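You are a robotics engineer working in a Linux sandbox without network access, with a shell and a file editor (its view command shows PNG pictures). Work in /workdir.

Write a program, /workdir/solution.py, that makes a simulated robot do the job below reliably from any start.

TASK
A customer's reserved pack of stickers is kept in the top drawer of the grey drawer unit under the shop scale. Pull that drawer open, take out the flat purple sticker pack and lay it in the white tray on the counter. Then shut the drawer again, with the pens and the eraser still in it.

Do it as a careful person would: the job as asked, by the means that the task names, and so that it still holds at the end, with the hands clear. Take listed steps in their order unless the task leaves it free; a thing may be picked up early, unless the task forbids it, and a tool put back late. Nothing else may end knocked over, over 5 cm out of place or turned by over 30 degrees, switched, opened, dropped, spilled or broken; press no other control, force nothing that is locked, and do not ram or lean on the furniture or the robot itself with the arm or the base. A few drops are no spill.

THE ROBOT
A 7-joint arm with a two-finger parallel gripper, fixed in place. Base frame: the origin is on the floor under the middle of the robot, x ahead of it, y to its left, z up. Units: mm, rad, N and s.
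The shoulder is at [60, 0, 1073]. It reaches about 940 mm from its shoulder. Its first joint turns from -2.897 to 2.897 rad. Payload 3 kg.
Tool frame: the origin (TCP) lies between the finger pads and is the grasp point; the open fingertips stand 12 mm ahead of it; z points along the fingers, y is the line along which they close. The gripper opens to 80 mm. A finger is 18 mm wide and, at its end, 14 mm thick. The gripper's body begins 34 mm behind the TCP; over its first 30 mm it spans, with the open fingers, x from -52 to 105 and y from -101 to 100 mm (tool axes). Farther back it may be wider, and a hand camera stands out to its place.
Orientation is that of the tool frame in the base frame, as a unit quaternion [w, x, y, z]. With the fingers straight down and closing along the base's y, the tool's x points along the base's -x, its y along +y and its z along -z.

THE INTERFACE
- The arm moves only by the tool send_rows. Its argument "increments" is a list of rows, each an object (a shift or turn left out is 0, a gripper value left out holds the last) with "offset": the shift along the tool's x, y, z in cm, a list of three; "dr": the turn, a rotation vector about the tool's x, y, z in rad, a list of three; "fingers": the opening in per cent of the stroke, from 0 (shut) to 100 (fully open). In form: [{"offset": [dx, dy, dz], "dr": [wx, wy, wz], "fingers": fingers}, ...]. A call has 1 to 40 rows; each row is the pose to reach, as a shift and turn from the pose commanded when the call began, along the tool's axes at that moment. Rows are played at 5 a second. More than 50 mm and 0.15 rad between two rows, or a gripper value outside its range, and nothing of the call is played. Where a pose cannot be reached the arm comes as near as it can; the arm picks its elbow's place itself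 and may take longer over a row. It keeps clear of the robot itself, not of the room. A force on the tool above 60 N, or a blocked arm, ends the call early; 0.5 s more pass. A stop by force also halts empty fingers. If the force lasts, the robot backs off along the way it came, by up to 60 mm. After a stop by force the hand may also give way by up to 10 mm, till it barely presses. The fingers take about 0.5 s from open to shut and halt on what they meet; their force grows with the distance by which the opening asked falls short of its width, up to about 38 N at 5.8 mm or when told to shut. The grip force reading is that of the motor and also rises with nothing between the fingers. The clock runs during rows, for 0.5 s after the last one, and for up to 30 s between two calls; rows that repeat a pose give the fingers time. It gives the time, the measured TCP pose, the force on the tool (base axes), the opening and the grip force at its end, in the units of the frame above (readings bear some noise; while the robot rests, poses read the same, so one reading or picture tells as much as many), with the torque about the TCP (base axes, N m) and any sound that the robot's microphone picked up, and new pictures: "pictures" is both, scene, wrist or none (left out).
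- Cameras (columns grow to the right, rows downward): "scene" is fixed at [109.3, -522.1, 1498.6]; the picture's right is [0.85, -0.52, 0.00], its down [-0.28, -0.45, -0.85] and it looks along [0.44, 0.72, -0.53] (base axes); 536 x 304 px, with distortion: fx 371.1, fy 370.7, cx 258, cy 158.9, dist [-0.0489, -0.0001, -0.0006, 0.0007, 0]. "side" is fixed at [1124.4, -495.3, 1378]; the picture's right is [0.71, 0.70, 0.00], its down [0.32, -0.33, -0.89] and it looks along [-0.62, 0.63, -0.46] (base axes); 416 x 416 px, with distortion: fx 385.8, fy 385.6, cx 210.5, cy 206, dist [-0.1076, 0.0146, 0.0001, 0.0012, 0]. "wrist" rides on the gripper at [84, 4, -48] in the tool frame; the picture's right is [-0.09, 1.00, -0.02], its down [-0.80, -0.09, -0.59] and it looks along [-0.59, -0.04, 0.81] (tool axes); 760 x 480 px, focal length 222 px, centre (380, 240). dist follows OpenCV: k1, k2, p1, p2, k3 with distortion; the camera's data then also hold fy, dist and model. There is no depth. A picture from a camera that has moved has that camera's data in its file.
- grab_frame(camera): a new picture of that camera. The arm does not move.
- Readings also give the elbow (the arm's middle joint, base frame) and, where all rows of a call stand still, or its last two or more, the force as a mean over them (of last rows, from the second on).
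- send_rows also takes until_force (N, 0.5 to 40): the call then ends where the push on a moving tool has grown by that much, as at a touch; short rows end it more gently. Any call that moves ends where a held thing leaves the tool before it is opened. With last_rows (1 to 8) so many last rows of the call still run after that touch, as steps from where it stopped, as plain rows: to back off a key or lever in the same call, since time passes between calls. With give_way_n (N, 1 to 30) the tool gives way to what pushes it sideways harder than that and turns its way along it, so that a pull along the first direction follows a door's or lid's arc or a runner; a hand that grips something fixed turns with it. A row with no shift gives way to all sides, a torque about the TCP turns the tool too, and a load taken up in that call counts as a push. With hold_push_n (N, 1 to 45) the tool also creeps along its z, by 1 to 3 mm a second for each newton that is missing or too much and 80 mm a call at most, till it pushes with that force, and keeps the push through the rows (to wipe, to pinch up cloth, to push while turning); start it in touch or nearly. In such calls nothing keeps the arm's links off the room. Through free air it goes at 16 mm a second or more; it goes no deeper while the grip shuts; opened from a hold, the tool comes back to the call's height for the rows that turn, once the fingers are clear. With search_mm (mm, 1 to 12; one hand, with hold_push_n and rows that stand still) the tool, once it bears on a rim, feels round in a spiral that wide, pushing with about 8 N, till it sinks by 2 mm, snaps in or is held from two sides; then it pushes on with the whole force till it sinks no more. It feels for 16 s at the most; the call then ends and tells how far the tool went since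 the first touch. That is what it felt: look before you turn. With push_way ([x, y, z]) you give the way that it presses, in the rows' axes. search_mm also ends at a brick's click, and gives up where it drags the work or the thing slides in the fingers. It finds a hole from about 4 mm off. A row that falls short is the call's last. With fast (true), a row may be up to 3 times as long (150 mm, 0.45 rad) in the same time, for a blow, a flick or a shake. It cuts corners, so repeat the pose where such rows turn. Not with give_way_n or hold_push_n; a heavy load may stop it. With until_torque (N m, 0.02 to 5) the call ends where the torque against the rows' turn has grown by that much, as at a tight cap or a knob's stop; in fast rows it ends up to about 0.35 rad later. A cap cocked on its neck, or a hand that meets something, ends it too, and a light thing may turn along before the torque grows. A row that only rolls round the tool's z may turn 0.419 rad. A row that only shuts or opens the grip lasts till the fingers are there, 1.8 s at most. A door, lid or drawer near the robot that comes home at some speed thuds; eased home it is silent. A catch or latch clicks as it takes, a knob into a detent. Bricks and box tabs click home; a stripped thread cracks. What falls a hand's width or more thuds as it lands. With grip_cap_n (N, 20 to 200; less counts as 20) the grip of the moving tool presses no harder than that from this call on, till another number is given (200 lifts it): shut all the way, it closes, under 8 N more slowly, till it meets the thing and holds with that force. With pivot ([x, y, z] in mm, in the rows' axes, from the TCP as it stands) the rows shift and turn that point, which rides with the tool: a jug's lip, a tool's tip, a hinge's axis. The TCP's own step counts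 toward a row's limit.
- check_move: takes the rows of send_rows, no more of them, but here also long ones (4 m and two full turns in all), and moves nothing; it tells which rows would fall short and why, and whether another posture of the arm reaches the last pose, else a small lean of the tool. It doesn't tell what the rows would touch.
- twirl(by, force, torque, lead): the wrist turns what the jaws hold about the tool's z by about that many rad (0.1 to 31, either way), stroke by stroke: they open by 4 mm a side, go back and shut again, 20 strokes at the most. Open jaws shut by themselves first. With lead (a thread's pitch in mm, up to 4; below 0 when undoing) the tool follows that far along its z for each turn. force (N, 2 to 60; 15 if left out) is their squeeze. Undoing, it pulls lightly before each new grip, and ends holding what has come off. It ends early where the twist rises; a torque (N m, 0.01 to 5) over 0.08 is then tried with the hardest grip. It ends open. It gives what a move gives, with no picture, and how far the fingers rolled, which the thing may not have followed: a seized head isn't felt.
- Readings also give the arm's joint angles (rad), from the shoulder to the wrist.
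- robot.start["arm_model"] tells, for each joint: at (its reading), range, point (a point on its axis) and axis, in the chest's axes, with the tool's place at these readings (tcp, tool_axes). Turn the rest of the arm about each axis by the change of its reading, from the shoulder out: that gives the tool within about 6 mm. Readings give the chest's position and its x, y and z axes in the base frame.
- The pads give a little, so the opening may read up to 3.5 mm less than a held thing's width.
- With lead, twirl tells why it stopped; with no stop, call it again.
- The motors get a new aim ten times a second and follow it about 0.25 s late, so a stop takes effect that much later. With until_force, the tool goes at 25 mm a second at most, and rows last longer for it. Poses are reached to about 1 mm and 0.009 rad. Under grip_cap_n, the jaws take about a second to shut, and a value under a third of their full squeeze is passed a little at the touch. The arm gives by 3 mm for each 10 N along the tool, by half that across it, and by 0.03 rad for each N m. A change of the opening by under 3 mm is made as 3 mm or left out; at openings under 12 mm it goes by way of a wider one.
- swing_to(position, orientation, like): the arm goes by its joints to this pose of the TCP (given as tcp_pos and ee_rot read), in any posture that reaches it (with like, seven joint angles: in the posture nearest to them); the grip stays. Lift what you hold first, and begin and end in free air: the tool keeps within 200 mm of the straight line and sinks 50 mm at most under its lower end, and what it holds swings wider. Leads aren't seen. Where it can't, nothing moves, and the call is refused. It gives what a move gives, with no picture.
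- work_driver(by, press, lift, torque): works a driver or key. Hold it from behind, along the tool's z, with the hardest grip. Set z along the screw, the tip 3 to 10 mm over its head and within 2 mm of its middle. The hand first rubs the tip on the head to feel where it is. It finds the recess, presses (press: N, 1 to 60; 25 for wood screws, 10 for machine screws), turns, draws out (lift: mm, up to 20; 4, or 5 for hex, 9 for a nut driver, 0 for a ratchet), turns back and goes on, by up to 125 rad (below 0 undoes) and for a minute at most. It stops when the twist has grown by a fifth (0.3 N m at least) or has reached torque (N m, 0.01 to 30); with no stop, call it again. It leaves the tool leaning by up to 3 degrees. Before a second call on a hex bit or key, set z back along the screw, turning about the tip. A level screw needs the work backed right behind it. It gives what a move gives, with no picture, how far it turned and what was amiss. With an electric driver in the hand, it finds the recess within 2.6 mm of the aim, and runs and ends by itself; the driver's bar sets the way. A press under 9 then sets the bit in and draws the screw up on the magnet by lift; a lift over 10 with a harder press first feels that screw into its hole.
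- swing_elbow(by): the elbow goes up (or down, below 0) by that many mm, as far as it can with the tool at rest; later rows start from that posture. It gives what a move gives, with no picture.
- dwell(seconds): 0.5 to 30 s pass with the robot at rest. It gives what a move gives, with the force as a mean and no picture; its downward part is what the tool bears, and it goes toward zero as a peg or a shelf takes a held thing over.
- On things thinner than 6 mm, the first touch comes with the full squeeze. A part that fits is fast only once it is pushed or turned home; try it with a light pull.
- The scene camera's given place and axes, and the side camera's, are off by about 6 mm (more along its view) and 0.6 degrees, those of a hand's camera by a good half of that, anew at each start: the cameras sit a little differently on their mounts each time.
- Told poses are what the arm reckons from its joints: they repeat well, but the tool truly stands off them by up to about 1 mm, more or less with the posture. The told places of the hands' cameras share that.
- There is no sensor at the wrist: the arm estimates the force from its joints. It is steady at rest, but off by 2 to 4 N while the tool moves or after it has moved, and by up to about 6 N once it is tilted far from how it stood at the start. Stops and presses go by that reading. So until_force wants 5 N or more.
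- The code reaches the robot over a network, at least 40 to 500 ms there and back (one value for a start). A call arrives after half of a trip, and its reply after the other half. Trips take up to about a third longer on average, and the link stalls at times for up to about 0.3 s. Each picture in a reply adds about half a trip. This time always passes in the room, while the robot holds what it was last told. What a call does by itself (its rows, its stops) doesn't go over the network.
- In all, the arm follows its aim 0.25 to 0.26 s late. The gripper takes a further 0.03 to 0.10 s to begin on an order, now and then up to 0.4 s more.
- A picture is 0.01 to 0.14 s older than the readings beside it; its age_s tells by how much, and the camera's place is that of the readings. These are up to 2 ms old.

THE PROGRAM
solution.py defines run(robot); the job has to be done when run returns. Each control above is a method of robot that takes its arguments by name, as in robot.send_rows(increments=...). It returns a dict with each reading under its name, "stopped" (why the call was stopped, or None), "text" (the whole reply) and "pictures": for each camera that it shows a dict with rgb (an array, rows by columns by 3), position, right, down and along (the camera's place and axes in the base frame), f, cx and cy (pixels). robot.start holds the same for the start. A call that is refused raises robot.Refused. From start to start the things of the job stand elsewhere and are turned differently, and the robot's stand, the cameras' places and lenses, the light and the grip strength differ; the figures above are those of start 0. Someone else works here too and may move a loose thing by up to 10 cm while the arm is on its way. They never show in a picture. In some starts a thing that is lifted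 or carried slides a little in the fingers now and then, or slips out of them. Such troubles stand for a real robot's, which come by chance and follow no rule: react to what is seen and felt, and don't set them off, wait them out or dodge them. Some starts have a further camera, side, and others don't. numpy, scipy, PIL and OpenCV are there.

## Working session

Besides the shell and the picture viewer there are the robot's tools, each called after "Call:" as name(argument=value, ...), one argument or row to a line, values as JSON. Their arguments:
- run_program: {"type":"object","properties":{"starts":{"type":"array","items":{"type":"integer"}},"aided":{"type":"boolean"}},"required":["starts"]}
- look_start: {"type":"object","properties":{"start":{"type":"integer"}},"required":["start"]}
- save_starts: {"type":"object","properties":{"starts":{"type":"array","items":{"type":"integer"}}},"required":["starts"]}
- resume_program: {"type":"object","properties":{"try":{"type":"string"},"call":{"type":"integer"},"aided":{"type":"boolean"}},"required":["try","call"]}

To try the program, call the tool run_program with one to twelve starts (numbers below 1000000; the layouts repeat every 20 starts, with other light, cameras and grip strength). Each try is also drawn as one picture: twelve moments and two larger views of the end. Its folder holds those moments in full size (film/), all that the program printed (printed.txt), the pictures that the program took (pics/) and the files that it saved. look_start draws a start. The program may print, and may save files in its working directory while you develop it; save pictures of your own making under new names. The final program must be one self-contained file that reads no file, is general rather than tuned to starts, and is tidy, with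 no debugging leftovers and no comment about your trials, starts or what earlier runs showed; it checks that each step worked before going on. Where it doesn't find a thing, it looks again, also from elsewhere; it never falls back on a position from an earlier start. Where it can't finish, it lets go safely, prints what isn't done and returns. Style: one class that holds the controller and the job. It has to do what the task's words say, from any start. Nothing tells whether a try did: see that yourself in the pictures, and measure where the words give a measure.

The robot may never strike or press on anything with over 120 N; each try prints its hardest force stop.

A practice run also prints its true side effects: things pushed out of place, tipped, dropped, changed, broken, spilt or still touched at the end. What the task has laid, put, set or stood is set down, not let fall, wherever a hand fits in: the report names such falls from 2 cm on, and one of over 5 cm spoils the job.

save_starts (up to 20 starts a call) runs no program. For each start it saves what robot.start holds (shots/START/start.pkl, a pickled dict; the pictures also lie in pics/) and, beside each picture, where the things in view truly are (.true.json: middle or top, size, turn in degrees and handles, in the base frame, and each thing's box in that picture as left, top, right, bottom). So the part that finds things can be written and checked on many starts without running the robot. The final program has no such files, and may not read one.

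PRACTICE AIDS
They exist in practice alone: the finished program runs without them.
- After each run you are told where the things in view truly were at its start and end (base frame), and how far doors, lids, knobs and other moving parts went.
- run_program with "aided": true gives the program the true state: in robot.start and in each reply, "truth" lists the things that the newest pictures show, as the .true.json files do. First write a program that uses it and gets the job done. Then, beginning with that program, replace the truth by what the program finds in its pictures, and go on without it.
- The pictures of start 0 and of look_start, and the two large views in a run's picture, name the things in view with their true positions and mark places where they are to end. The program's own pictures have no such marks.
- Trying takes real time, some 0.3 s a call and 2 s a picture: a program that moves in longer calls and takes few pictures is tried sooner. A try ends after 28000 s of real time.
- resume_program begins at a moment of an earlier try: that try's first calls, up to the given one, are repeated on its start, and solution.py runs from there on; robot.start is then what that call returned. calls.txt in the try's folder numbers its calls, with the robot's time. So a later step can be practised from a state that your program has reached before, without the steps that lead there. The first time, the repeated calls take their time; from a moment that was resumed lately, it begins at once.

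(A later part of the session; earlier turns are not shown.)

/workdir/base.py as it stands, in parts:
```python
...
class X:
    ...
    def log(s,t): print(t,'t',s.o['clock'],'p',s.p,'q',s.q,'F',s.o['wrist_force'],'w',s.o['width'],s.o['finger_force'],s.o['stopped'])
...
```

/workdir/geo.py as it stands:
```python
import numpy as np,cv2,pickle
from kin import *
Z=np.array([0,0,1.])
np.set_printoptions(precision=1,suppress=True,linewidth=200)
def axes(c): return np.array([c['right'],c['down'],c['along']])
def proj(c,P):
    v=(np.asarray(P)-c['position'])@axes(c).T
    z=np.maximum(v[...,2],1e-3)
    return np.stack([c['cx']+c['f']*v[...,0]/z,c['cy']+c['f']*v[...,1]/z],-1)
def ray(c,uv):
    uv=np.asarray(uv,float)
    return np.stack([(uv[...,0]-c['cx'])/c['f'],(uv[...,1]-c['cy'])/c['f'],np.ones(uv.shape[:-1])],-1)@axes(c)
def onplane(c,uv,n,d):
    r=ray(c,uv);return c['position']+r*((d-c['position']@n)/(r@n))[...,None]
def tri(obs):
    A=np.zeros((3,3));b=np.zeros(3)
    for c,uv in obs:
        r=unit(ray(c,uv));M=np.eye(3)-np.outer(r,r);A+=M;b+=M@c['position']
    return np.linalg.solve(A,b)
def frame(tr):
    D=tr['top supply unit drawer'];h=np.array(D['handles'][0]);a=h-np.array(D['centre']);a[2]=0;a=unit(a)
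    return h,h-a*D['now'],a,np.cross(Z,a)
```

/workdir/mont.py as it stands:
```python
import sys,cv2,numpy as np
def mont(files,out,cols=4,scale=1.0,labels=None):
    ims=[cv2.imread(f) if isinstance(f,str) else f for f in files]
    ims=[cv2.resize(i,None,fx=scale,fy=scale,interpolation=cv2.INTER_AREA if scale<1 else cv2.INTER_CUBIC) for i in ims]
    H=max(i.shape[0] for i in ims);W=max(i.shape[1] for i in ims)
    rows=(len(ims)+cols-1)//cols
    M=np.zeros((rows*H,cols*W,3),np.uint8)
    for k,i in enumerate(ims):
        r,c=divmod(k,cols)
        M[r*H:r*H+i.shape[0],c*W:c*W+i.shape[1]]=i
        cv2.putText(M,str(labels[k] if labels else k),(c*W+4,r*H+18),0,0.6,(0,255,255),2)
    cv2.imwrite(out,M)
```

Call:
run_program(
  starts=[1,4,5,7,9,10],
  aided=true,
)

```text
start 1: the program ran to its end; ended at 52 s after 28 calls; force stops 0; side effects: none; picture: runs/004_start1/film.png
truly, at the start (base frame, mm): top supply unit drawer middle [553.0, 751.0, 773.0], slid to 88.8 (shut 0.0, open 475.0); sticker pack middle [624.0, 654.0, 761.0], turned 119.0 degrees; weighing tray top [8.0, 774.0, 897.0], turned 100.0 degrees; weighing tray middle [8.0, 774.0, 903.0], turned 100.0 degrees
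truly, at the end (base frame, mm): top supply unit drawer middle [546.0, 442.0, 773.0], slid to 397.6 (shut 0.0, open 475.0); sticker pack middle [617.0, 346.0, 761.0], turned 119.0 degrees; weighing tray top [8.0, 774.0, 897.0], turned 100.0 degrees; weighing tray middle [8.0, 774.0, 903.0], turned 100.0 degrees; tumbler middle [-253.0, 931.0, 940.0], turned -91.0 degrees; tape dispenser middle [35.0, 1055.0, 923.0], turned -105.0 degrees; lid middle [-118.0, 1113.0, 1104.0], turned -21.0 degrees
truly, parts that move: top supply unit drawer slides from 0 (shut) to 475 (open) mm: 88.8 at the start, 88.8 to 397.6 on the way, 397.6 at the end; shop scale tare button slides from 0 (shut) to 2 (open) mm: -0 at the start, -0 to -0 on the way, -0 at the end; second supply unit drawer slides from 0 (shut) to 475 (open) mm: 0 at the start, 0 to 0 on the way, 0 at the end
.38  1.9   2.03  1.32 -1.01] F [-3.8, -0.5, -1.4] w 80.2 0.1 None
at t 22.6 p [588.5 507.5 790.2] q [ 0.85  0.96 -0.31  1.65  2.13  1.18 -0.95] F [-4.5, -0.9, 0.0] w 39.9 0.0 None
shut t 23.9 p [588.3 507.5 789.9] q [ 0.85  0.96 -0.31  1.66  2.13  1.18 -0.96] F [-4.2, -0.9, -0.1] w 11.8 39.0 None
check {'stopped': None, 'text': 'every row is in reach', 'every row is in reach': '', 'truth': [{'name': 'top supply unit drawer', 'centre': [553.0, 751.0, 773.0], 'handles': [[548.0, 506.0, 791.0]], 'moves': 'slides', 'axis': [-0.02, -1.0, 0.0], 'now': 88.8, 'shut_open': [0.0, 475.0]}, {'name': 'sticker pack', 'centre': [624.0, 654.0, 761.0], 'size': [60.0, 160.0, 14.0], 'yaw': 119.0, 'tilt': 0, 'foot_top_z': [754.0, 768.0]}, {'name': 'weighing tray', 'top': [8.0, 774.0, 897.0], 'size': [290.0, 216.0], 'yaw': 100.0}, {'name': 'shop scale tare button', 'centre': [584.0, 785.0, 958.0], 'handles': [[583.0, 785.0, 960.0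]], 'moves': 'slides', 'axis': [0.36, 0.36, -0.86], 'now': -0.0, 'shut_open': [0.0, 2.0]}, {'name': 'second supply unit drawer', 'centre': [555.0, 839.0, 629.0], 'handles': [[550.0, 595.0, 647.0]], 'moves': 'slides', 'axis': [-0.02, -1.0, 0.0], 'now': 0.0, 'shut_open': [0.0, 475.0]}], 'pictures': {}}
pull t 30.3 p [581.5 198.8 789.8] q [ 0.49  0.8  -0.46  2.07  1.77  1.57 -1.19] F [-9.0, 3.7, -1.2] w 11.8 38.9 None
pulled 308.774480979371 -0.4998959092316787 -0.10000000000002274 2.3999999999999773 [ 0.   -0.   -0.03]
.187]
elbow: [322.8, 96.8, 1240.0]
joints allow a turn about the tool's z of: [3.142, -2.443]
chest position: [-0.0, 0.0, 1073.1]
chest axes: [[1.0, 0.0, 0.0001], [0.0, 1.0, 0.0], [-0.0001, 0.0, 1.0]]
back t 33.5 p [582.5 162.4 799.3] q [ 0.44  0.78 -0.49  2.08  1.72  1.6  -1.19] F [-5.0, -0.7, -0.4] w 39.5 0.2 None
up t 35.1 p [582.2 163.2 919.7] q [ 0.52  0.47 -0.58  2.2   1.6   1.54 -1.03] F [-5.4, -0.3, -1.7] w 39.5 0.1 None
up t 36.9 p [ 583.8  275.8 1050.6] q [ 0.68  0.17 -0.5   2.2   1.61  1.27 -0.74] F [-3.7, 0.0, -1.2] w 79.4 0.1 None
over t 41.3 p [ 544.7  348.6 1020.5] q [ 1.17  0.34 -0.53  1.78 -0.07  1.25 -0.88] F [-0.2, -0.3, -0.2] w 79.4 0.0 None
truth {'name': 'sticker pack', 'centre': [617.0, 346.0, 761.0], 'size': [60.0, 160.0, 14.0], 'yaw': 119.0, 'tilt': 0, 'foot_top_z': [754.0, 768.0]}
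above t 44.5 p [617.2 345.3 910.5] q [ 1.05  0.58 -0.56  1.77  0.4   0.9  -0.2 ] F [-0.4, 0.3, -0.1] w 79.4 0.1 None
tray t 51.5 p [  13.9  698.8 1120.7] q [ 1.76  0.48 -0.17  1.27  0.08  1.39 -0.04] F [-1.3, -0.2, -0.7] w 79.4 0.1 None

start 4: the program ran to its end; ended at 62 s after 28 calls; force stops 0; side effects: none; picture: runs/004_start4/film.png
truly, at the start (base frame, mm): top supply unit drawer middle [811.0, 391.0, 776.0], slid to 83.9 (shut 0.0, open 475.0); sticker pack middle [745.0, 459.0, 764.0], turned 123.0 degrees; weighing tray top [388.0, 840.0, 900.0], turned 122.0 degrees
truly, at the end (base frame, mm): top supply unit drawer middle [562.0, 195.0, 776.0], slid to 401.3 (shut 0.0, open 475.0); sticker pack middle [495.0, 262.0, 764.0], turned 123.0 degrees; weighing tray top [388.0, 840.0, 900.0], turned 122.0 degrees; weighing tray middle [388.0, 840.0, 906.0], turned 122.0 degrees
truly, parts that move: top supply unit drawer slides from 0 (shut) to 475 (open) mm: 83.9 at the start, 83.8 to 401.3 on the way, 401.3 at the end; second supply unit drawer slides from 0 (shut) to 475 (open) mm: 0 at the start, 0 to 0 on the way, 0 at the end; shop scale tare button slides from 0 (shut) to 2 (open) mm: -0 at the start, -0 to -0 on the way, -0 at the end; third supply unit drawer slides from 0 (shut) to 475 (open) mm: 0 at the start, 0 to 0 on the way, 0 at the end
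e
shut t 27.3 p [645.  209.7 793.1] q [ 0.79  0.74 -0.5   2.21  2.79  1.17 -1.16] F [-4.7, -2.0, 2.8] w 11.8 27.1 None
check {'stopped': None, 'text': 'every row is in reach', 'every row is in reach': '', 'truth': [{'name': 'top supply unit drawer', 'centre': [811.0, 391.0, 776.0], 'handles': [[619.0, 240.0, 793.0]], 'moves': 'slides', 'axis': [-0.79, -0.62, 0.0], 'now': 83.8, 'shut_open': [0.0, 475.0]}, {'name': 'sticker pack', 'centre': [745.0, 459.0, 764.0], 'size': [60.0, 160.0, 14.0], 'yaw': 123.0, 'tilt': 0, 'foot_top_z': [757.0, 771.0]}, {'name': 'weighing tray', 'top': [388.0, 840.0, 900.0], 'size': [290.0, 216.0], 'yaw': 122.0}, {'name': 'second supply unit drawer', 'centre': [877.0, 443.0, 632.0], 'handles': [[685.0, 292.0, 650.0]], 'moves': 'slides', 'axis': [-0.79, -0.62, 0.0], 'now': 0.0, 'shut_open': [0.0, 475.0]}, {'name': 'shop scale tare button', 'centre': [997.0, 277.0, 961.0], 'handles': [[996.0, 276.0, 962.0]], 'moves': 'slides', 'axis': [0.24, 0.45, -0.86], 'now': -0.0, 'shut_open': [0.0, 2.0]}, {'name': 'third supply unit drawer', 'centre': [877.0, 443.0, 488.0], 'handles': [[685.0, 292.0, 506.0]], 'moves': 'slides', 'axis': [-0.79, -0.62, 0.0], 'now': 0.0, 'shut_open': [0.0, 475.0]}], 'pictures': {}}
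pull t 34.3 p [395.7  13.6 793.1] q [ 0.56  0.66 -0.76  2.92  2.35  1.82 -1.46] F [-7.3, 2.9, -5.3] w 11.8 27.3 None
pulled 317.18401473284365 0.028248101708723633 0.0 -1.1999999999999886 [-0.   -0.   -0.03]
1.459]
elbow: [295.1, 79.1, 1284.9]
joints allow a turn about the tool's z of: [3.665, -2.618]
chest position: [0.0, 0.2, 1072.9]
chest axes: [[1.0, 0.0, 0.0], [0.0, 1.0, -0.0001], [0.0, 0.0001, 1.0]]
back t 38.0 p [370.9  -8.1 803.5] q [ 0.52  0.68 -0.85  2.96  2.23  1.9  -1.49] F [-5.0, -1.7, 0.9] w 39.7 0.0 None
up t 44.3 p [370.8  -7.8 923. ] q [-2.44  1.56  1.5   2.99  1.8  -0.24 -1.87] F [-5.4, -2.6, -0.8] w 39.7 0.1 None
up t 46.4 p [ 457.6   61.3 1053.3] q [-2.17  0.96  2.13  2.79  2.45  0.14 -1.72] F [-5.1, -2.7, 1.1] w 79.8 0.0 None
over t 51.7 p [ 487.6  136.2 1023.4] q [-2.08  0.1   2.44  2.25 -0.16  1.26 -0.23] F [-1.1, -1.2, 0.1] w 79.8 0.1 None
truth {'name': 'sticker pack', 'centre': [495.0, 262.0, 764.0], 'size': [60.0, 160.0, 14.0], 'yaw': 123.0, 'tilt': 0, 'foot_top_z': [757.0, 771.0]}
above t 54.5 p [495.3 261.8 914.5] q [-1.92 -0.16  2.46  2.36  0.17  0.67 -0.15] F [0.3, 0.1, 1.0] w 79.8 0.1 None
tray t 60.9 p [ 314.2  651.9 1124.4] q [-1.47 -0.57  2.46  1.25  0.34  1.44 -0.18] F [0.2, -0.3, 1.0] w 79.8 0.2 None

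start 5: the program ran to its end; ended at 51 s after 28 calls; force stops 0; side effects: none; picture: runs/004_start5/film.png
truly, at the start (base frame, mm): top supply unit drawer middle [689.0, 617.0, 772.0], slid to 54.8 (shut 0.0, open 475.0); sticker pack middle [651.0, 537.0, 760.0], turned -177.0 degrees; weighing tray top [123.0, 565.0, 896.0], turned -142.0 degrees; weighing tray middle [123.0, 565.0, 902.0], turned -142.0 degrees; small notebook pack of five middle [408.0, 838.0, 938.0], turned -91.0 degrees; small notebook pack of five middle [404.0, 841.0, 908.0], turned -89.0 degrees
truly, at the end (base frame, mm): top supply unit drawer middle [690.0, 275.0, 772.0], slid to 397.0 (shut 0.0, open 475.0); sticker pack middle [652.0, 195.0, 760.0], turned -177.0 degrees; weighing tray top [123.0, 565.0, 896.0], turned -142.0 degrees; weighing tray middle [123.0, 565.0, 902.0], turned -142.0 degrees; tumbler middle [-173.0, 742.0, 939.0], turned -47.0 degrees; tape dispenser middle [146.0, 877.0, 929.0], turned -100.0 degrees; lid middle [-68.0, 894.0, 1103.0], turned -50.0 degrees; water bottle middle [-68.0, 894.0, 999.0], turned -50.0 degrees
truly, parts that move: top supply unit drawer slides from 0 (shut) to 475 (open) mm: 54.8 at the start, 54.8 to 397 on the way, 397 at the end; second supply unit drawer slides from 0 (shut) to 475 (open) mm: 0 at the start, 0 to 0 on the way, 0 at the end; third supply unit drawer slides from 0 (shut) to 475 (open) mm: 0 at the start, 0 to 0 on the way, 0 at the end
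1.29  1.74  1.26 -0.8 ] F [1.4, -2.5, -3.2] w 40.2 0.0 None
shut t 24.9 p [729.9 373.6 788.7] q [ 0.41  1.13 -0.17  1.28  1.74  1.26 -0.8 ] F [-1.2, -5.1, 0.0] w 11.7 36.3 None
check {'stopped': None, 'text': 'every row is in reach', 'every row is in reach': '', 'truth': [{'name': 'top supply unit drawer', 'centre': [689.0, 617.0, 772.0], 'handles': [[690.0, 372.0, 789.0]], 'moves': 'slides', 'axis': [0.0, -1.0, 0.0], 'now': 54.8, 'shut_open': [0.0, 475.0]}, {'name': 'sticker pack', 'centre': [651.0, 537.0, 760.0], 'size': [60.0, 160.0, 14.0], 'yaw': -177.0, 'tilt': 0, 'foot_top_z': [753.0, 767.0]}, {'name': 'weighing tray', 'top': [123.0, 565.0, 896.0], 'size': [290.0, 216.0], 'yaw': -142.0}, {'name': 'second supply unit drawer', 'centre': [689.0, 672.0, 628.0], 'handles': [[689.0, 427.0, 646.0]], 'moves': 'slides', 'axis': [0.0, -1.0, 0.0], 'now': 0.0, 'shut_open': [0.0, 475.0]}, {'name': 'third supply unit drawer', 'centre': [689.0, 672.0, 484.0], 'handles': [[689.0, 427.0, 502.0]], 'moves': 'slides', 'axis': [0.0, -1.0, 0.0], 'now': 0.0, 'shut_open': [0.0, 475.0]}, {'name': 'shop scale', 'centre': [756.0, 769.0, 1103.0], 'size': [320.0, 360.0, 420.0], 'yaw': 58.0, 'tilt': 0, 'foot_top_z': [893.0, 1313.0]}], 'pictures': {}}
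pull t 31.8 p [730.   31.5 788.8] q [-0.04  1.12 -0.29  1.32  1.44  1.67 -0.91] F [-4.0, 0.9, -6.2] w 11.7 35.9 None
pulled 342.0975585494898 -1.2963157325253125 0.09999999999990905 3.0 [-0.  0. -0.]
906]
elbow: [378.0, -37.1, 1139.0]
joints allow a turn about the tool's z of: [2.967, -2.793]
chest position: [-0.1, 0.2, 1073.0]
chest axes: [[1.0, 0.0, 0.0], [0.0, 1.0, -0.0001], [0.0, 0.0001, 1.0]]
back t 34.8 p [731.6  -4.1 799.7] q [-0.09  1.12 -0.3   1.29  1.41  1.71 -0.89] F [0.9, -3.6, -3.5] w 39.8 0.1 None
up t 36.3 p [731.9  -4.5 919.9] q [-0.06  0.87 -0.34  1.43  1.38  1.75 -0.79] F [1.1, -2.9, -3.7] w 39.8 0.0 None
up t 38.1 p [ 730.9  109.2 1049. ] q [ 0.12  0.58 -0.32  1.6   1.41  1.63 -0.61] F [2.6, -3.6, -4.3] w 79.6 0.0 None
over t 42.3 p [ 691.3  180.6 1019.5] q [ 0.78  0.48 -0.52  1.6  -0.05  1.2  -1.25] F [-1.5, -0.6, 0.8] w 79.6 0.2 None
truth {'name': 'sticker pack', 'centre': [652.0, 195.0, 760.0], 'size': [60.0, 160.0, 14.0], 'yaw': -177.0, 'tilt': 0, 'foot_top_z': [753.0, 767.0]}
above t 44.1 p [651.7 193.8 910.3] q [ 0.7   0.45 -0.41  1.93  0.24  0.81 -1.45] F [-0.9, -1.8, 0.1] w 79.6 0.1 None
tray t 50.6 p [ 115.6  513.3 1118.2] q [ 1.21 -0.13  0.25  2.09  0.03  1.18 -0.03] F [-1.5, -0.4, -0.2] w 79.6 0.1 None

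start 7: the program ran to its end; ended at 45 s after 28 calls; force stops 0; side effects: none; picture: runs/004_start7/film.png
truly, at the start (base frame, mm): top supply unit drawer middle [829.0, -394.0, 780.0], slid to 0.0 (shut 0.0, open 475.0); weighing tray top [700.0, 34.0, 904.0], turned -99.0 degrees
truly, at the end (base frame, mm): top supply unit drawer middle [429.0, -384.0, 780.0], slid to 400.1 (shut 0.0, open 475.0); sticker pack middle [408.0, -266.0, 768.0], turned -143.0 degrees; weighing tray top [700.0, 34.0, 904.0], turned -99.0 degrees; weighing tray middle [700.0, 34.0, 910.0], turned -99.0 degrees; small notebook pack of five middle [998.0, -111.0, 946.0], turned -169.0 degrees; small notebook pack of five middle [1000.0, -106.0, 916.0], turned -167.0 degrees
truly, parts that move: top supply unit drawer slides from 0 (shut) to 475 (open) mm: 0 at the start, 0 to 400.2 on the way, 400.1 at the end; shop scale tare button slides from 0 (shut) to 2 (open) mm: -0 at the start, -0 to -0 on the way, -0 at the end; second supply unit drawer slides from 0 (shut) to 475 (open) mm: 0 at the start, 0 to 0 on the way, 0 at the end; third supply unit drawer slides from 0 (shut) to 475 (open) mm: 0 at the start, 0 to 0 on the way, 0 at the end
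 796.4] q [-0.42  0.85 -0.45  1.94  2.35  1.24 -1.04] F [0.4, 2.5, -4.6] w 11.7 28.7 None
check {'stopped': None, 'text': 'every row is in reach', 'every row is in reach': '', 'truth': [{'name': 'top supply unit drawer', 'centre': [829.0, -394.0, 780.0], 'handles': [[584.0, -388.0, 798.0]], 'moves': 'slides', 'axis': [-1.0, 0.02, 0.0], 'now': 0.0, 'shut_open': [0.0, 475.0]}, {'name': 'weighing tray', 'top': [700.0, 34.0, 904.0], 'size': [290.0, 216.0], 'yaw': -99.0}, {'name': 'second supply unit drawer', 'centre': [829.0, -394.0, 636.0], 'handles': [[585.0, -388.0, 654.0]], 'moves': 'slides', 'axis': [-1.0, 0.02, 0.0], 'now': 0.0, 'shut_open': [0.0, 475.0]}, {'name': 'shop scale tare button', 'centre': [823.0, -589.0, 965.0], 'handles': [[822.0, -589.0, 967.0]], 'moves': 'slides', 'axis': [0.45, 0.25, -0.86], 'now': -0.0, 'shut_open': [0.0, 2.0]}, {'name': 'third supply unit drawer', 'centre': [829.0, -394.0, 493.0], 'handles': [[585.0, -388.0, 510.0]], 'moves': 'slides', 'axis': [-1.0, 0.02, 0.0], 'now': 0.0, 'shut_open': [0.0, 475.0]}, {'name': 'shop scale', 'centre': [918.0, -466.0, 1111.0], 'size': [320.0, 360.0, 420.0], 'yaw': -61.0, 'tilt': 0, 'foot_top_z': [901.0, 1321.0]}], 'pictures': {}}
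pull t 27.5 p [ 185.4 -417.9  796.8] q [-0.89  0.8  -0.78  2.38  1.73  1.81 -1.37] F [1.2, 8.0, -4.5] w 11.7 29.4 None
pulled 400.4223979789295 -0.05654028535117772 0.39999999999997726 -0.19999999999998863 [-0.01  0.   -0.02]
37]
elbow: [184.1, -243.1, 1252.1]
joints allow a turn about the tool's z of: [3.316, -2.269]
chest position: [-0.0, 0.2, 1073.1]
chest axes: [[1.0, 0.0, 0.0], [0.0, 1.0, -0.0001], [0.0, 0.0001, 1.0]]
back t 30.1 p [ 152.1 -418.2  806.3] q [-0.93  0.79 -0.82  2.38  1.67  1.84 -1.38] F [0.6, 3.4, -5.2] w 39.7 0.1 None
up t 31.3 p [ 151.7 -418.7  926.8] q [-0.71  0.41 -1.1   2.5   1.48  1.71 -1.18] F [1.0, 2.0, -5.3] w 39.7 0.1 None
up t 32.9 p [ 263.4 -420.9 1058.2] q [-0.45 -0.34 -1.    2.57  1.33  1.03 -0.75] F [0.8, 2.3, -4.5] w 79.8 0.0 None
over t 36.9 p [ 335.3 -382.3 1028.7] q [-0.31 -0.08 -0.55  2.24 -0.29  1.19 -0.69] F [-0.3, 0.9, 0.4] w 79.8 0.1 None
truth {'name': 'sticker pack', 'centre': [408.0, -266.0, 768.0], 'size': [60.0, 160.0, 14.0], 'yaw': -143.0, 'tilt': 0, 'foot_top_z': [761.0, 775.0]}
above t 39.3 p [ 407.5 -264.4  918.1] q [-0.24 -0.07 -0.42  2.6  -0.04  0.61  0.3 ] F [0.1, 1.6, -0.5] w 79.8 0.1 None
tray t 44.7 p [ 650.6   30.2 1126.5] q [ 0.09  0.1  -0.04  1.8   0.    1.24 -0.01] F [-0.4, 1.7, -0.6] w 79.8 0.1 None

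start 9: the program ran to its end; ended at 45 s after 28 calls; force stops 0; side effects: none; picture: runs/004_start9/film.png
truly, at the start (base frame, mm): top supply unit drawer middle [766.0, 272.0, 782.0], slid to 0.0 (shut 0.0, open 475.0); weighing tray top [369.0, 575.0, 906.0], turned 157.0 degrees; weighing tray middle [369.0, 575.0, 912.0], turned 157.0 degrees
truly, at the end (base frame, mm): top supply unit drawer middle [542.0, 71.0, 782.0], slid to 300.7 (shut 0.0, open 475.0); sticker pack middle [397.0, 117.0, 770.0], turned -125.0 degrees; weighing tray top [369.0, 575.0, 906.0], turned 157.0 degrees; weighing tray middle [369.0, 575.0, 912.0], turned 157.0 degrees; tape dispenser middle [573.0, 739.0, 939.0], turned -130.0 degrees; small notebook pack of five middle [718.0, 580.0, 948.0], turned -129.0 degrees; small notebook pack of five middle [717.0, 585.0, 918.0], turned -127.0 degrees
truly, parts that move: top supply unit drawer slides from 0 (shut) to 475 (open) mm: 0 at the start, 0 to 300.7 on the way, 300.7 at the end; shop scale tare button slides from 0 (shut) to 2 (open) mm: -0 at the start, -0 to -0 on the way, -0 at the end; second supply unit drawer slides from 0 (shut) to 475 (open) mm: 0 at the start, 0 to 0 on the way, 0 at the end; third supply unit drawer slides from 0 (shut) to 475 (open) mm: 0 at the start, 0 to 0 on the way, 0 at the end
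shut t 20.4 p [612.   79.8 800.2] q [ 1.75 -1.73 -2.1   2.42 -0.34 -0.39 -0.08] F [0.7, -1.3, 3.6] w 11.6 46.1 None
check {'stopped': None, 'text': 'every row is in reach', 'every row is in reach': '', 'truth': [{'name': 'top supply unit drawer', 'centre': [766.0, 272.0, 782.0], 'handles': [[584.0, 109.0, 800.0]], 'moves': 'slides', 'axis': [-0.74, -0.67, 0.0], 'now': 0.1, 'shut_open': [0.0, 475.0]}, {'name': 'weighing tray', 'top': [369.0, 575.0, 906.0], 'size': [290.0, 216.0], 'yaw': 157.0}, {'name': 'shop scale tare button', 'centre': [736.0, 207.0, 967.0], 'handles': [[735.0, 207.0, 969.0]], 'moves': 'slides', 'axis': [0.51, -0.01, -0.86], 'now': -0.0, 'shut_open': [0.0, 2.0]}, {'name': 'second supply unit drawer', 'centre': [766.0, 272.0, 638.0], 'handles': [[584.0, 109.0, 656.0]], 'moves': 'slides', 'axis': [-0.74, -0.67, 0.0], 'now': 0.0, 'shut_open': [0.0, 475.0]}, {'name': 'shop scale', 'centre': [880.0, 266.0, 1113.0], 'size': [320.0, 360.0, 420.0], 'yaw': -91.0, 'tilt': 0, 'foot_top_z': [903.0, 1323.0]}, {'name': 'third supply unit drawer', 'centre': [766.0, 272.0, 495.0], 'handles': [[584.0, 109.0, 512.0]], 'moves': 'slides', 'axis': [-0.74, -0.67, 0.0], 'now': 0.0, 'shut_open': [0.0, 475.0]}], 'pictures': {}}
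pull t 26.4 p [ 388.2 -121.2  799.7] q [ 0.65 -1.45 -2.28  2.77 -0.45  0.36 -0.31] F [-3.0, 3.2, 1.8] w 11.6 45.2 None
pulled 300.81100985782496 0.41993846638273946 -0.5 1.188952315784661 [-0.   -0.   -0.01]
w: [-157.1, -243.2, 1056.9]
joints allow a turn about the tool's z of: [3.491, -3.665]
chest position: [-0.2, 0.1, 1073.1]
chest axes: [[1.0, 0.0, 0.0001], [0.0, 1.0, -0.0001], [-0.0001, 0.0001, 1.0]]
back t 29.2 p [ 363.9 -145.1  809.6] q [ 0.53 -1.41 -2.24  2.78 -0.42  0.47 -0.33] F [2.6, -0.8, 0.8] w 39.6 0.1 None
up t 30.4 p [ 363.9 -145.6  929.6] q [ 0.32 -1.35 -1.88  2.94 -0.32  0.57 -0.11] F [1.3, -2.1, 1.0] w 39.6 0.1 None
up t 32.1 p [ 446.   -68.1 1059.7] q [ 0.64 -1.35 -1.44  3.   -0.18  0.23  0.29] F [1.3, -2.1, 0.8] w 79.5 0.0 None
over t 36.1 p [ 472.6    7.6 1030.6] q [ 1.35 -0.57 -1.14  2.35 -0.63  1.42 -0.16] F [1.0, 0.9, 0.9] w 79.5 0.0 None
truth {'name': 'sticker pack', 'centre': [397.0, 117.0, 770.0], 'size': [60.0, 160.0, 14.0], 'yaw': -125.0, 'tilt': 0, 'foot_top_z': [763.0, 777.0]}
above t 39.3 p [396.6 117.  919.5] q [ 1.1  -0.43 -0.87  2.83 -0.53  0.67  1.33] F [2.1, 0.0, 0.7] w 79.5 0.1 None
tray t 44.9 p [ 344.4  530.7 1128.8] q [ 1.66  0.17 -0.63  1.74  0.1   1.27 -0.07] F [0.7, -0.1, 0.2] w 79.5 0.0 None

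start 10: the program ran to its end; ended at 49 s after 28 calls; force stops 1, the hardest at 161 N; side effects: none; picture: runs/004_start10/film.png
truly, at the start (base frame, mm): top supply unit drawer middle [688.0, 482.0, 779.0], slid to 39.8 (shut 0.0, open 475.0); weighing tray top [281.0, 776.0, 903.0], turned -57.0 degrees; weighing tray middle [281.0, 776.0, 909.0], turned -57.0 degrees
truly, at the end (base frame, mm): top supply unit drawer middle [715.0, 512.0, 779.0], slid to 0.0 (shut 0.0, open 475.0); weighing tray top [281.0, 776.0, 903.0], turned -57.0 degrees; weighing tray middle [281.0, 776.0, 909.0], turned -57.0 degrees; small notebook pack of five middle [619.0, 823.0, 945.0], turned -165.0 degrees
truly, parts that move: top supply unit drawer slides from 0 (shut) to 475 (open) mm: 39.8 at the start, 0 to 355.2 on the way, 0 at the end; second supply unit drawer slides from 0 (shut) to 475 (open) mm: 0 at the start, 0 to 0 on the way, 0 at the end; third supply unit drawer slides from 0 (shut) to 475 (open) mm: 0 at the start, 0 to 0 on the way, 0 at the end; shop scale tare button slides from 0 (shut) to 2 (open) mm: -0 at the start, -0 to -0 on the way, -0 at the end
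ery row is in reach', 'every row is in reach': '', 'truth': [{'name': 'top supply unit drawer', 'centre': [688.0, 482.0, 779.0], 'handles': [[523.0, 302.0, 797.0]], 'moves': 'slides', 'axis': [-0.67, -0.74, 0.0], 'now': 39.6, 'shut_open': [0.0, 475.0]}, {'name': 'weighing tray', 'top': [281.0, 776.0, 903.0], 'size': [290.0, 216.0], 'yaw': -57.0}, {'name': 'second supply unit drawer', 'centre': [715.0, 512.0, 635.0], 'handles': [[550.0, 331.0, 653.0]], 'moves': 'slides', 'axis': [-0.67, -0.74, 0.0], 'now': 0.0, 'shut_open': [0.0, 475.0]}, {'name': 'third supply unit drawer', 'centre': [715.0, 512.0, 492.0], 'handles': [[550.0, 331.0, 509.0]], 'moves': 'slides', 'axis': [-0.67, -0.74, 0.0], 'now': 0.0, 'shut_open': [0.0, 475.0]}, {'name': 'shop scale', 'centre': [849.0, 526.0, 1110.0], 'size': [320.0, 360.0, 420.0], 'yaw': 13.0, 'tilt': 0, 'foot_top_z': [900.0, 1320.0]}, {'name': 'shop scale tare button', 'centre': [941.0, 400.0, 964.0], 'handles': [[941.0, 399.0, 966.0]], 'moves': 'slides', 'axis': [-0.12, 0.5, -0.86], 'now': -0.0, 'shut_open': [0.0, 2.0]}], 'pictures': {}}
pull t 31.4 p [341.   43.4 796.1] q [ 1.76 -0.59 -2.46  2.92  1.73  0.95 -1.89] F [-8.6, 4.9, -1.5] w 11.5 45.6 None
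pulled 315.54497266409567 0.436149532952125 -0.10000000000002274 0.39907349184801433 [-0.01  0.   -0.02]
888]
elbow: [154.0, -215.9, 1298.8]
joints allow a turn about the tool's z of: [4.014, -1.745]
chest position: [0.2, 0.3, 1072.9]
chest axes: [[1.0, 0.0, 0.0], [0.0, 1.0, -0.0001], [0.0, 0.0001, 1.0]]
back t 34.5 p [319.3  16.4 807.4] q [ 1.66 -0.48 -2.48  2.98  1.61  0.99 -1.8 ] F [-1.8, 0.7, 0.2] w 39.6 0.1 None
up t 36.0 p [319.8  17.2 830. ] q [ 1.37 -0.44 -2.21  3.03  1.57  0.94 -1.73] F [-2.4, -0.4, 0.2] w 39.6 0.1 None
up t 37.1 p [321.8  16.9 831.7] q [ 1.36 -0.44 -2.18  3.03  1.57  0.94 -1.72] F [-3.4, -1.0, 0.0] w 79.6 0.0 None
over t 38.1 p [323.7  18.2 832.7] q [ 1.33 -0.44 -2.13  3.03  1.58  0.91 -1.71] F [-1.9, 0.4, 0.4] w 79.6 0.1 None
truth {'name': 'sticker pack', 'centre': [585.0, 549.0, 767.0], 'size': [60.0, 160.0, 14.0], 'yaw': -161.0, 'tilt': 0, 'foot_top_z': [760.0, 774.0]}
above t 42.7 p [490.3 360.9 885. ] q [ 2.84 -0.46 -2.2   2.34  0.43  0.3  -0.88] F [0.4, 0.5, -0.7] w 79.6 0.0 stopped in row 16: the force on the tool passed its limit at 161 N (the readings are from after the stop); the commanded pose is now the measured one
tray t 48.6 p [ 252.1  674.  1128.1] q [ 1.8   0.59 -0.74  1.23  0.38  1.45 -0.19] F [0.4, -0.6, -0.6] w 79.6 0.0 None
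```

```bash
cd /workdir; for i in 9 10; do grep -E '^(survey|h0|h1|h2|at)' runs/004_start$i/printed.txt | cut -c1-100; done; python -c "
from geo import *
from mont import mont
ims=[];L=[]
for i in (1,4,5,7,9,10):
    S={c['tag']:c for c in pickle.load(open(f'runs/004_start{i}/shots.pkl','rb'))}
    for k in('s1','h0','d0'): ims.append(S[k]['rgb'][...,::-1]);L.append(f'{i} {k}')
mont(ims,'v/m.png',3,0.75,L)"
```

```text
survey t 2.4 p [ 207.4  382.9 1279.5] q [ 1.34 -0.55 -0.09  2.11 -0.06  1.42  0.05] F [1.4, -0.1, -0
survey t 4.7 p [ 397.7  230.7 1149.7] q [ 1.02 -0.6  -0.35  2.45 -0.23  1.13  0.19] F [1.3, -1.6, 1.
survey t 7.0 p [ 469.4   -0.8 1279.3] q [ 0.73 -0.65 -0.5   2.09 -0.33  1.49  0.3 ] F [0.6, -0.1, -0
h0 t 9.4 p [499.7   7.7 990. ] q [ 1.   -0.47 -1.04  2.59 -0.47  0.74 -0.39] F [0.5, -0.3, -0.2] w 7
h1 t 13.4 p [499.3 -21.  950. ] q [ 1.11 -1.39 -1.74  2.9   0.18 -0.13 -0.27] F [2.2, -1.4, 1.8] w 7
h2 t 15.3 p [538.7  14.2 825.3] q [ 1.37 -1.66 -2.06  2.67  0.05 -0.25 -0.49] F [1.7, -0.9, 1.6] w 7
at t 19.3 p [611.7  79.7 799.8] q [ 1.75 -1.72 -2.1   2.42 -0.34 -0.39 -0.07] F [0.7, -0.9, 0.8] w 3
survey t 2.9 p [  99.3  407.8 1279.6] q [ 1.44 -0.54  0.02  2.11  0.02  1.43 -0.02] F [0.0, -0.3, 0.
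survey t 5.8 p [ 323.7  313.5 1151.4] q [ 1.14 -0.58 -0.22  2.45 -0.15  1.11  0.13] F [-0.2, 0.2, -0
survey t 8.4 p [ 455.6  112.3 1280.2] q [ 0.85 -0.59 -0.4   2.09 -0.26  1.47  0.23] F [-0.4, 0.0, -0
h0 t 11.5 p [449.9 193.1 987.4] q [ 1.07 -0.34 -0.65  2.65 -0.25  0.64 -0.2 ] F [-0.3, -1.0, 0.3] w 
h1 t 16.5 p [451.4 164.8 945.9] q [ 1.4  -0.48 -1.3   2.84  2.37  0.68 -1.62] F [-2.3, -0.1, 1.0] w 
h2 t 19.0 p [487.6 204.2 823.4] q [ 2.32 -0.69 -2.24  2.6   2.42  0.89 -1.93] F [-2.5, -0.1, 0.2] w 
at t 23.5 p [552.9 276.7 797. ] q [ 2.52 -0.95 -2.26  2.29  2.53  0.76 -2.07] F [-2.7, 0.9, 0.0] w 4
```

View /workdir/v/m.png

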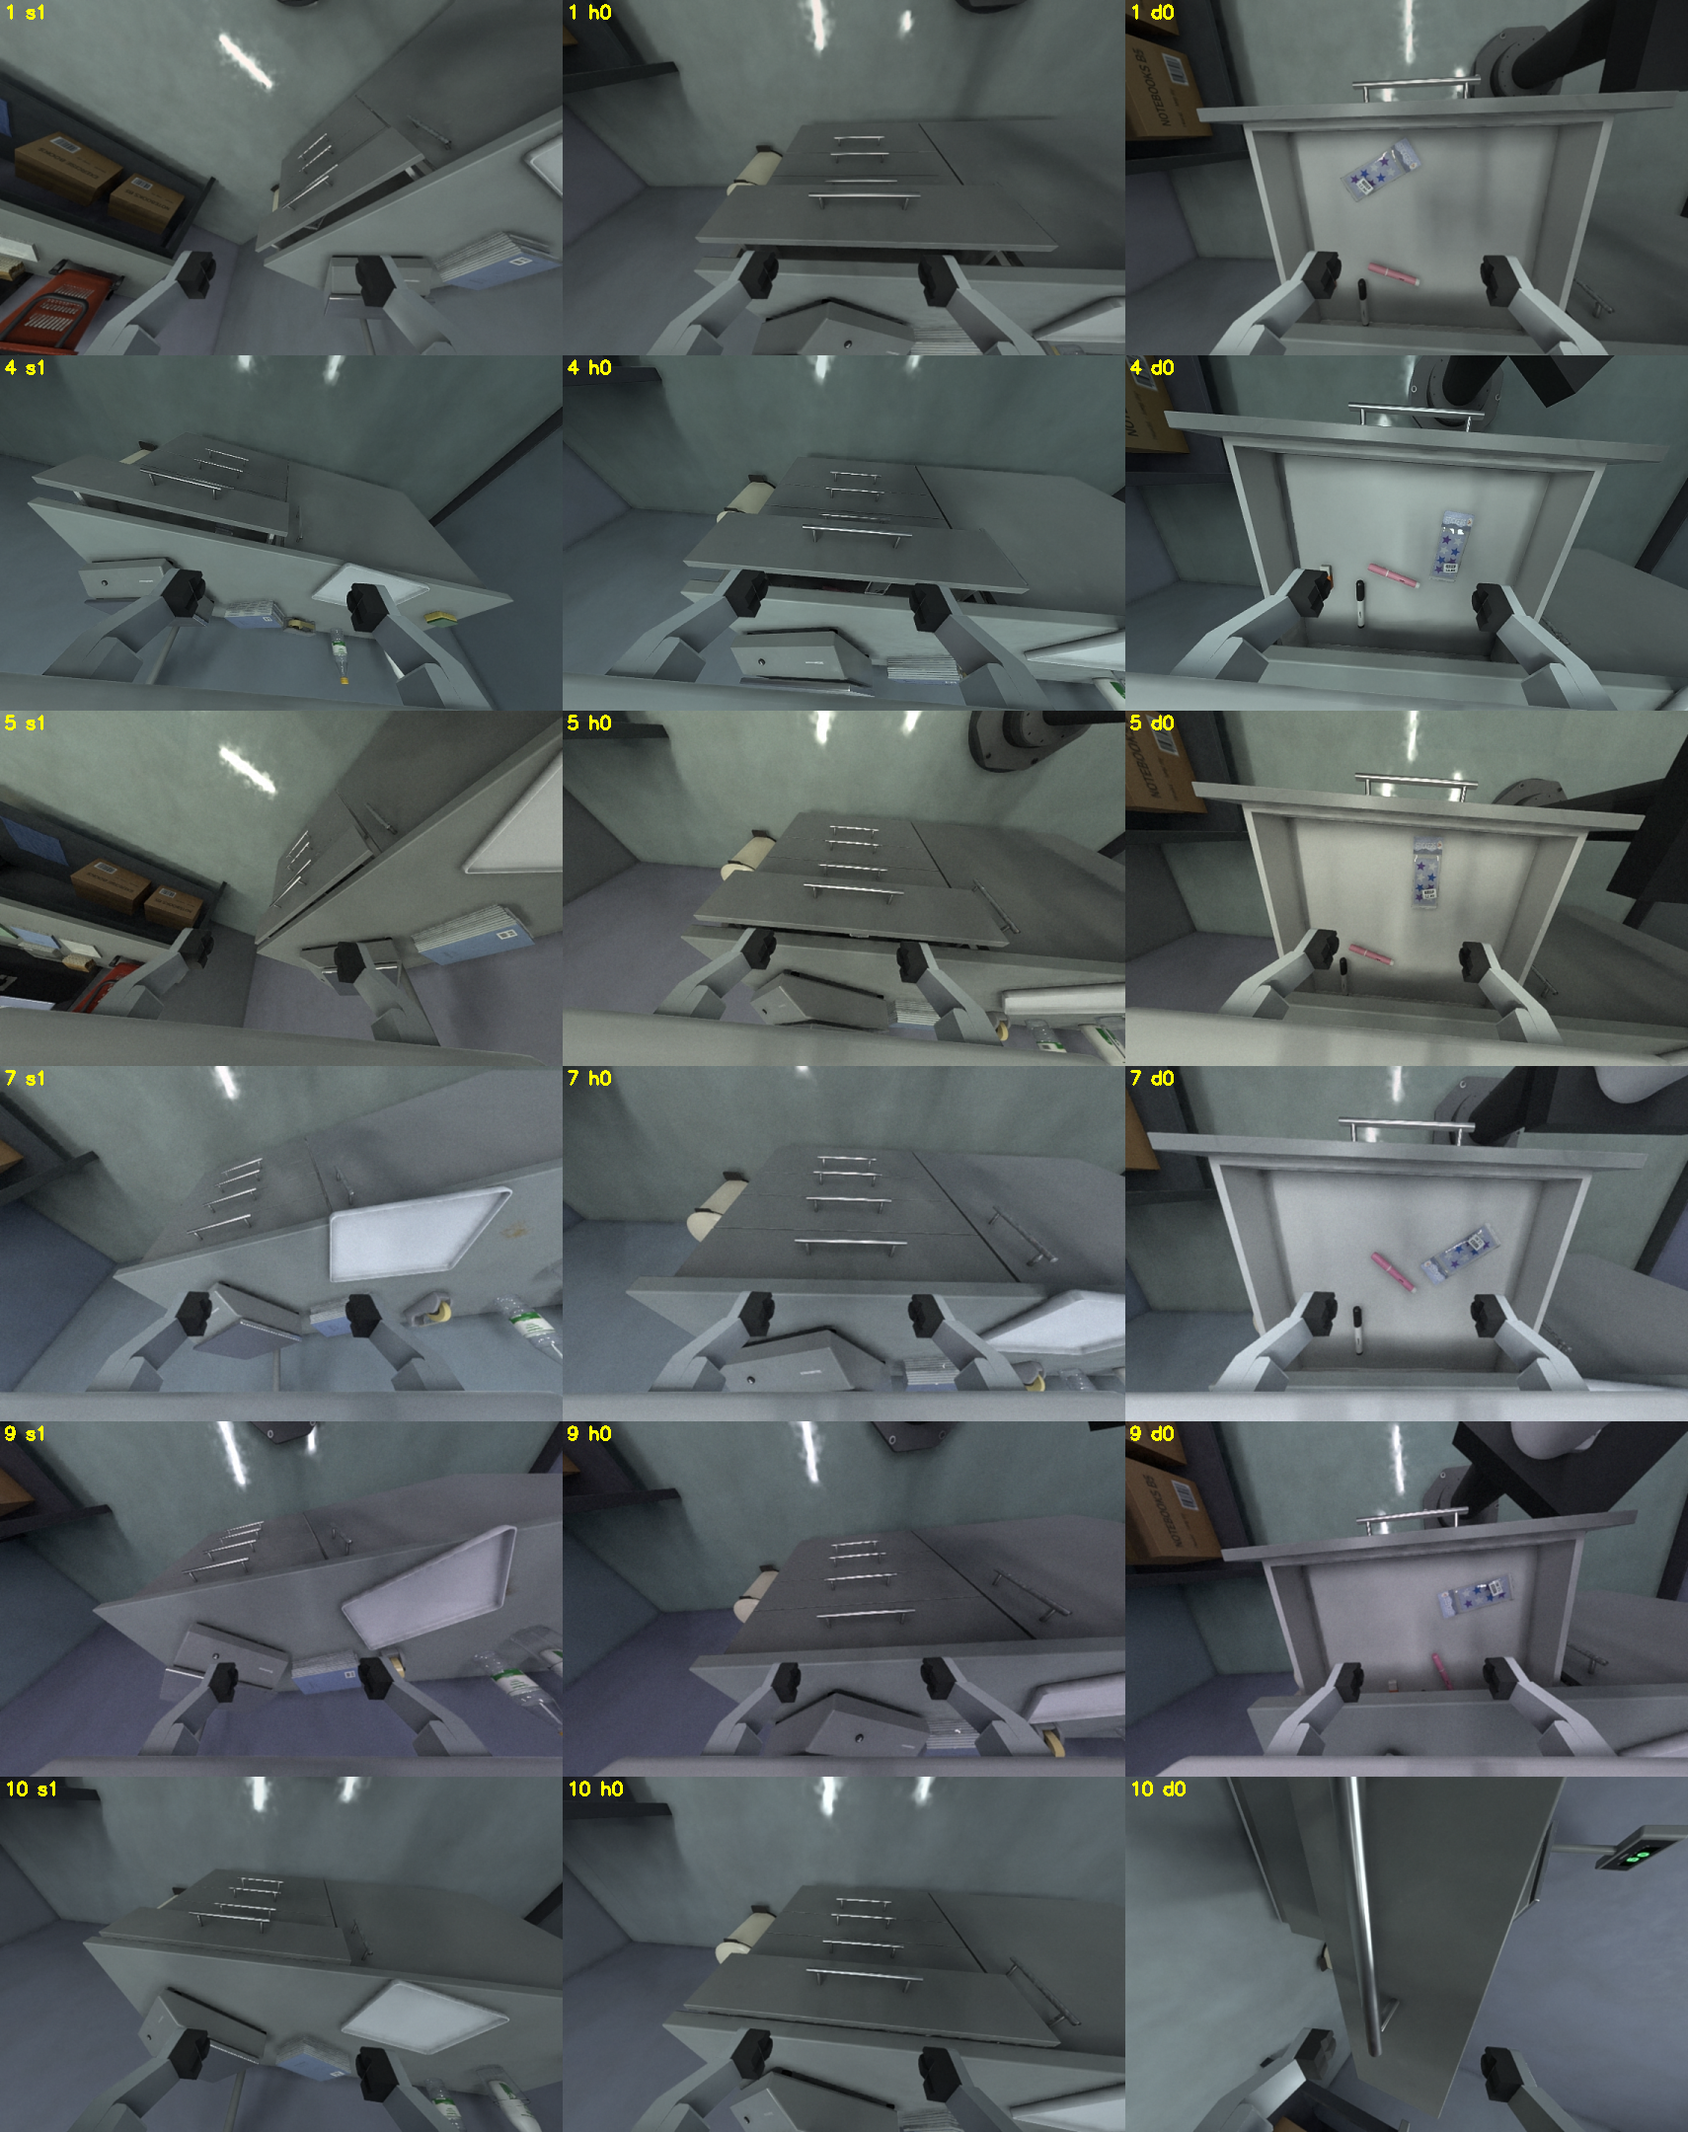

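```bash
cd /workdir && cat >> geo.py <<'E'
def topview(c,centre,u,v,half,res=1.0):
    g=np.mgrid[-half[1]:half[1]+res/2:res,-half[0]:half[0]+res/2:res]
    P=np.asarray(centre)+g[1][...,None]*u+g[0][...,None]*v
    uv=proj(c,P).astype(np.float32)
    return cv2.remap(c['rgb'],uv[...,0],uv[...,1],cv2.INTER_CUBIC)
E
python -c "
from geo import *
from mont import mont
ims=[];L=[]
for i in (1,4,5,7,9):
    S={c['tag']:c for c in pickle.load(open(f'runs/004_start{i}/shots.pkl','rb'))}
    for k in('d0','d1'):
        c=S[k];P=c['truth']['sticker pack'];t=np.radians(P['yaw']+90);u=np.array([np.cos(t),np.sin(t),0]);v=np.cross(u,Z)
        im=topview(c,np.array(P['centre'])+Z*5,u,v,(110,55),0.5)
        f=np.log(cv2.GaussianBlur(im.astype(np.float32),(0,0),2)+5);b=f[...,2]-(f[...,0]+f[...,1])/2;b-=np.median(b)
        im=im[...,::-1].copy();b=cv2.cvtColor(np.clip(b*600+40,0,255).astype(np.uint8),8)
        for x in(60,380):
            for y in(50,170):cv2.circle(im,(x,y),2,(0,0,255),-1);cv2.circle(b,(x,y),2,(0,0,255),-1)
        ims+=[im,b];L+=[f'{i} {k}','']
mont(ims,'v/m.png',4,1,L)
ims=[]
for i,n,(x,y) in((0,'side',(120,90)),(0,'scene',(355,110)),(11,'scene',(195,95)),(12,'scene',(70,80)),(14,'scene',(200,130)),(14,'side',(215,150)),(3,'side',(105,120)),(6,'side',(185,150))):
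    im=cv2.imread(f'shots/{i}/pics/000_{n}.png');ims.append(im[max(0,y-65):y+65,x-65:x+65])
mont(ims,'v/m2.png',4,3)"
```

```text
(no output)
```

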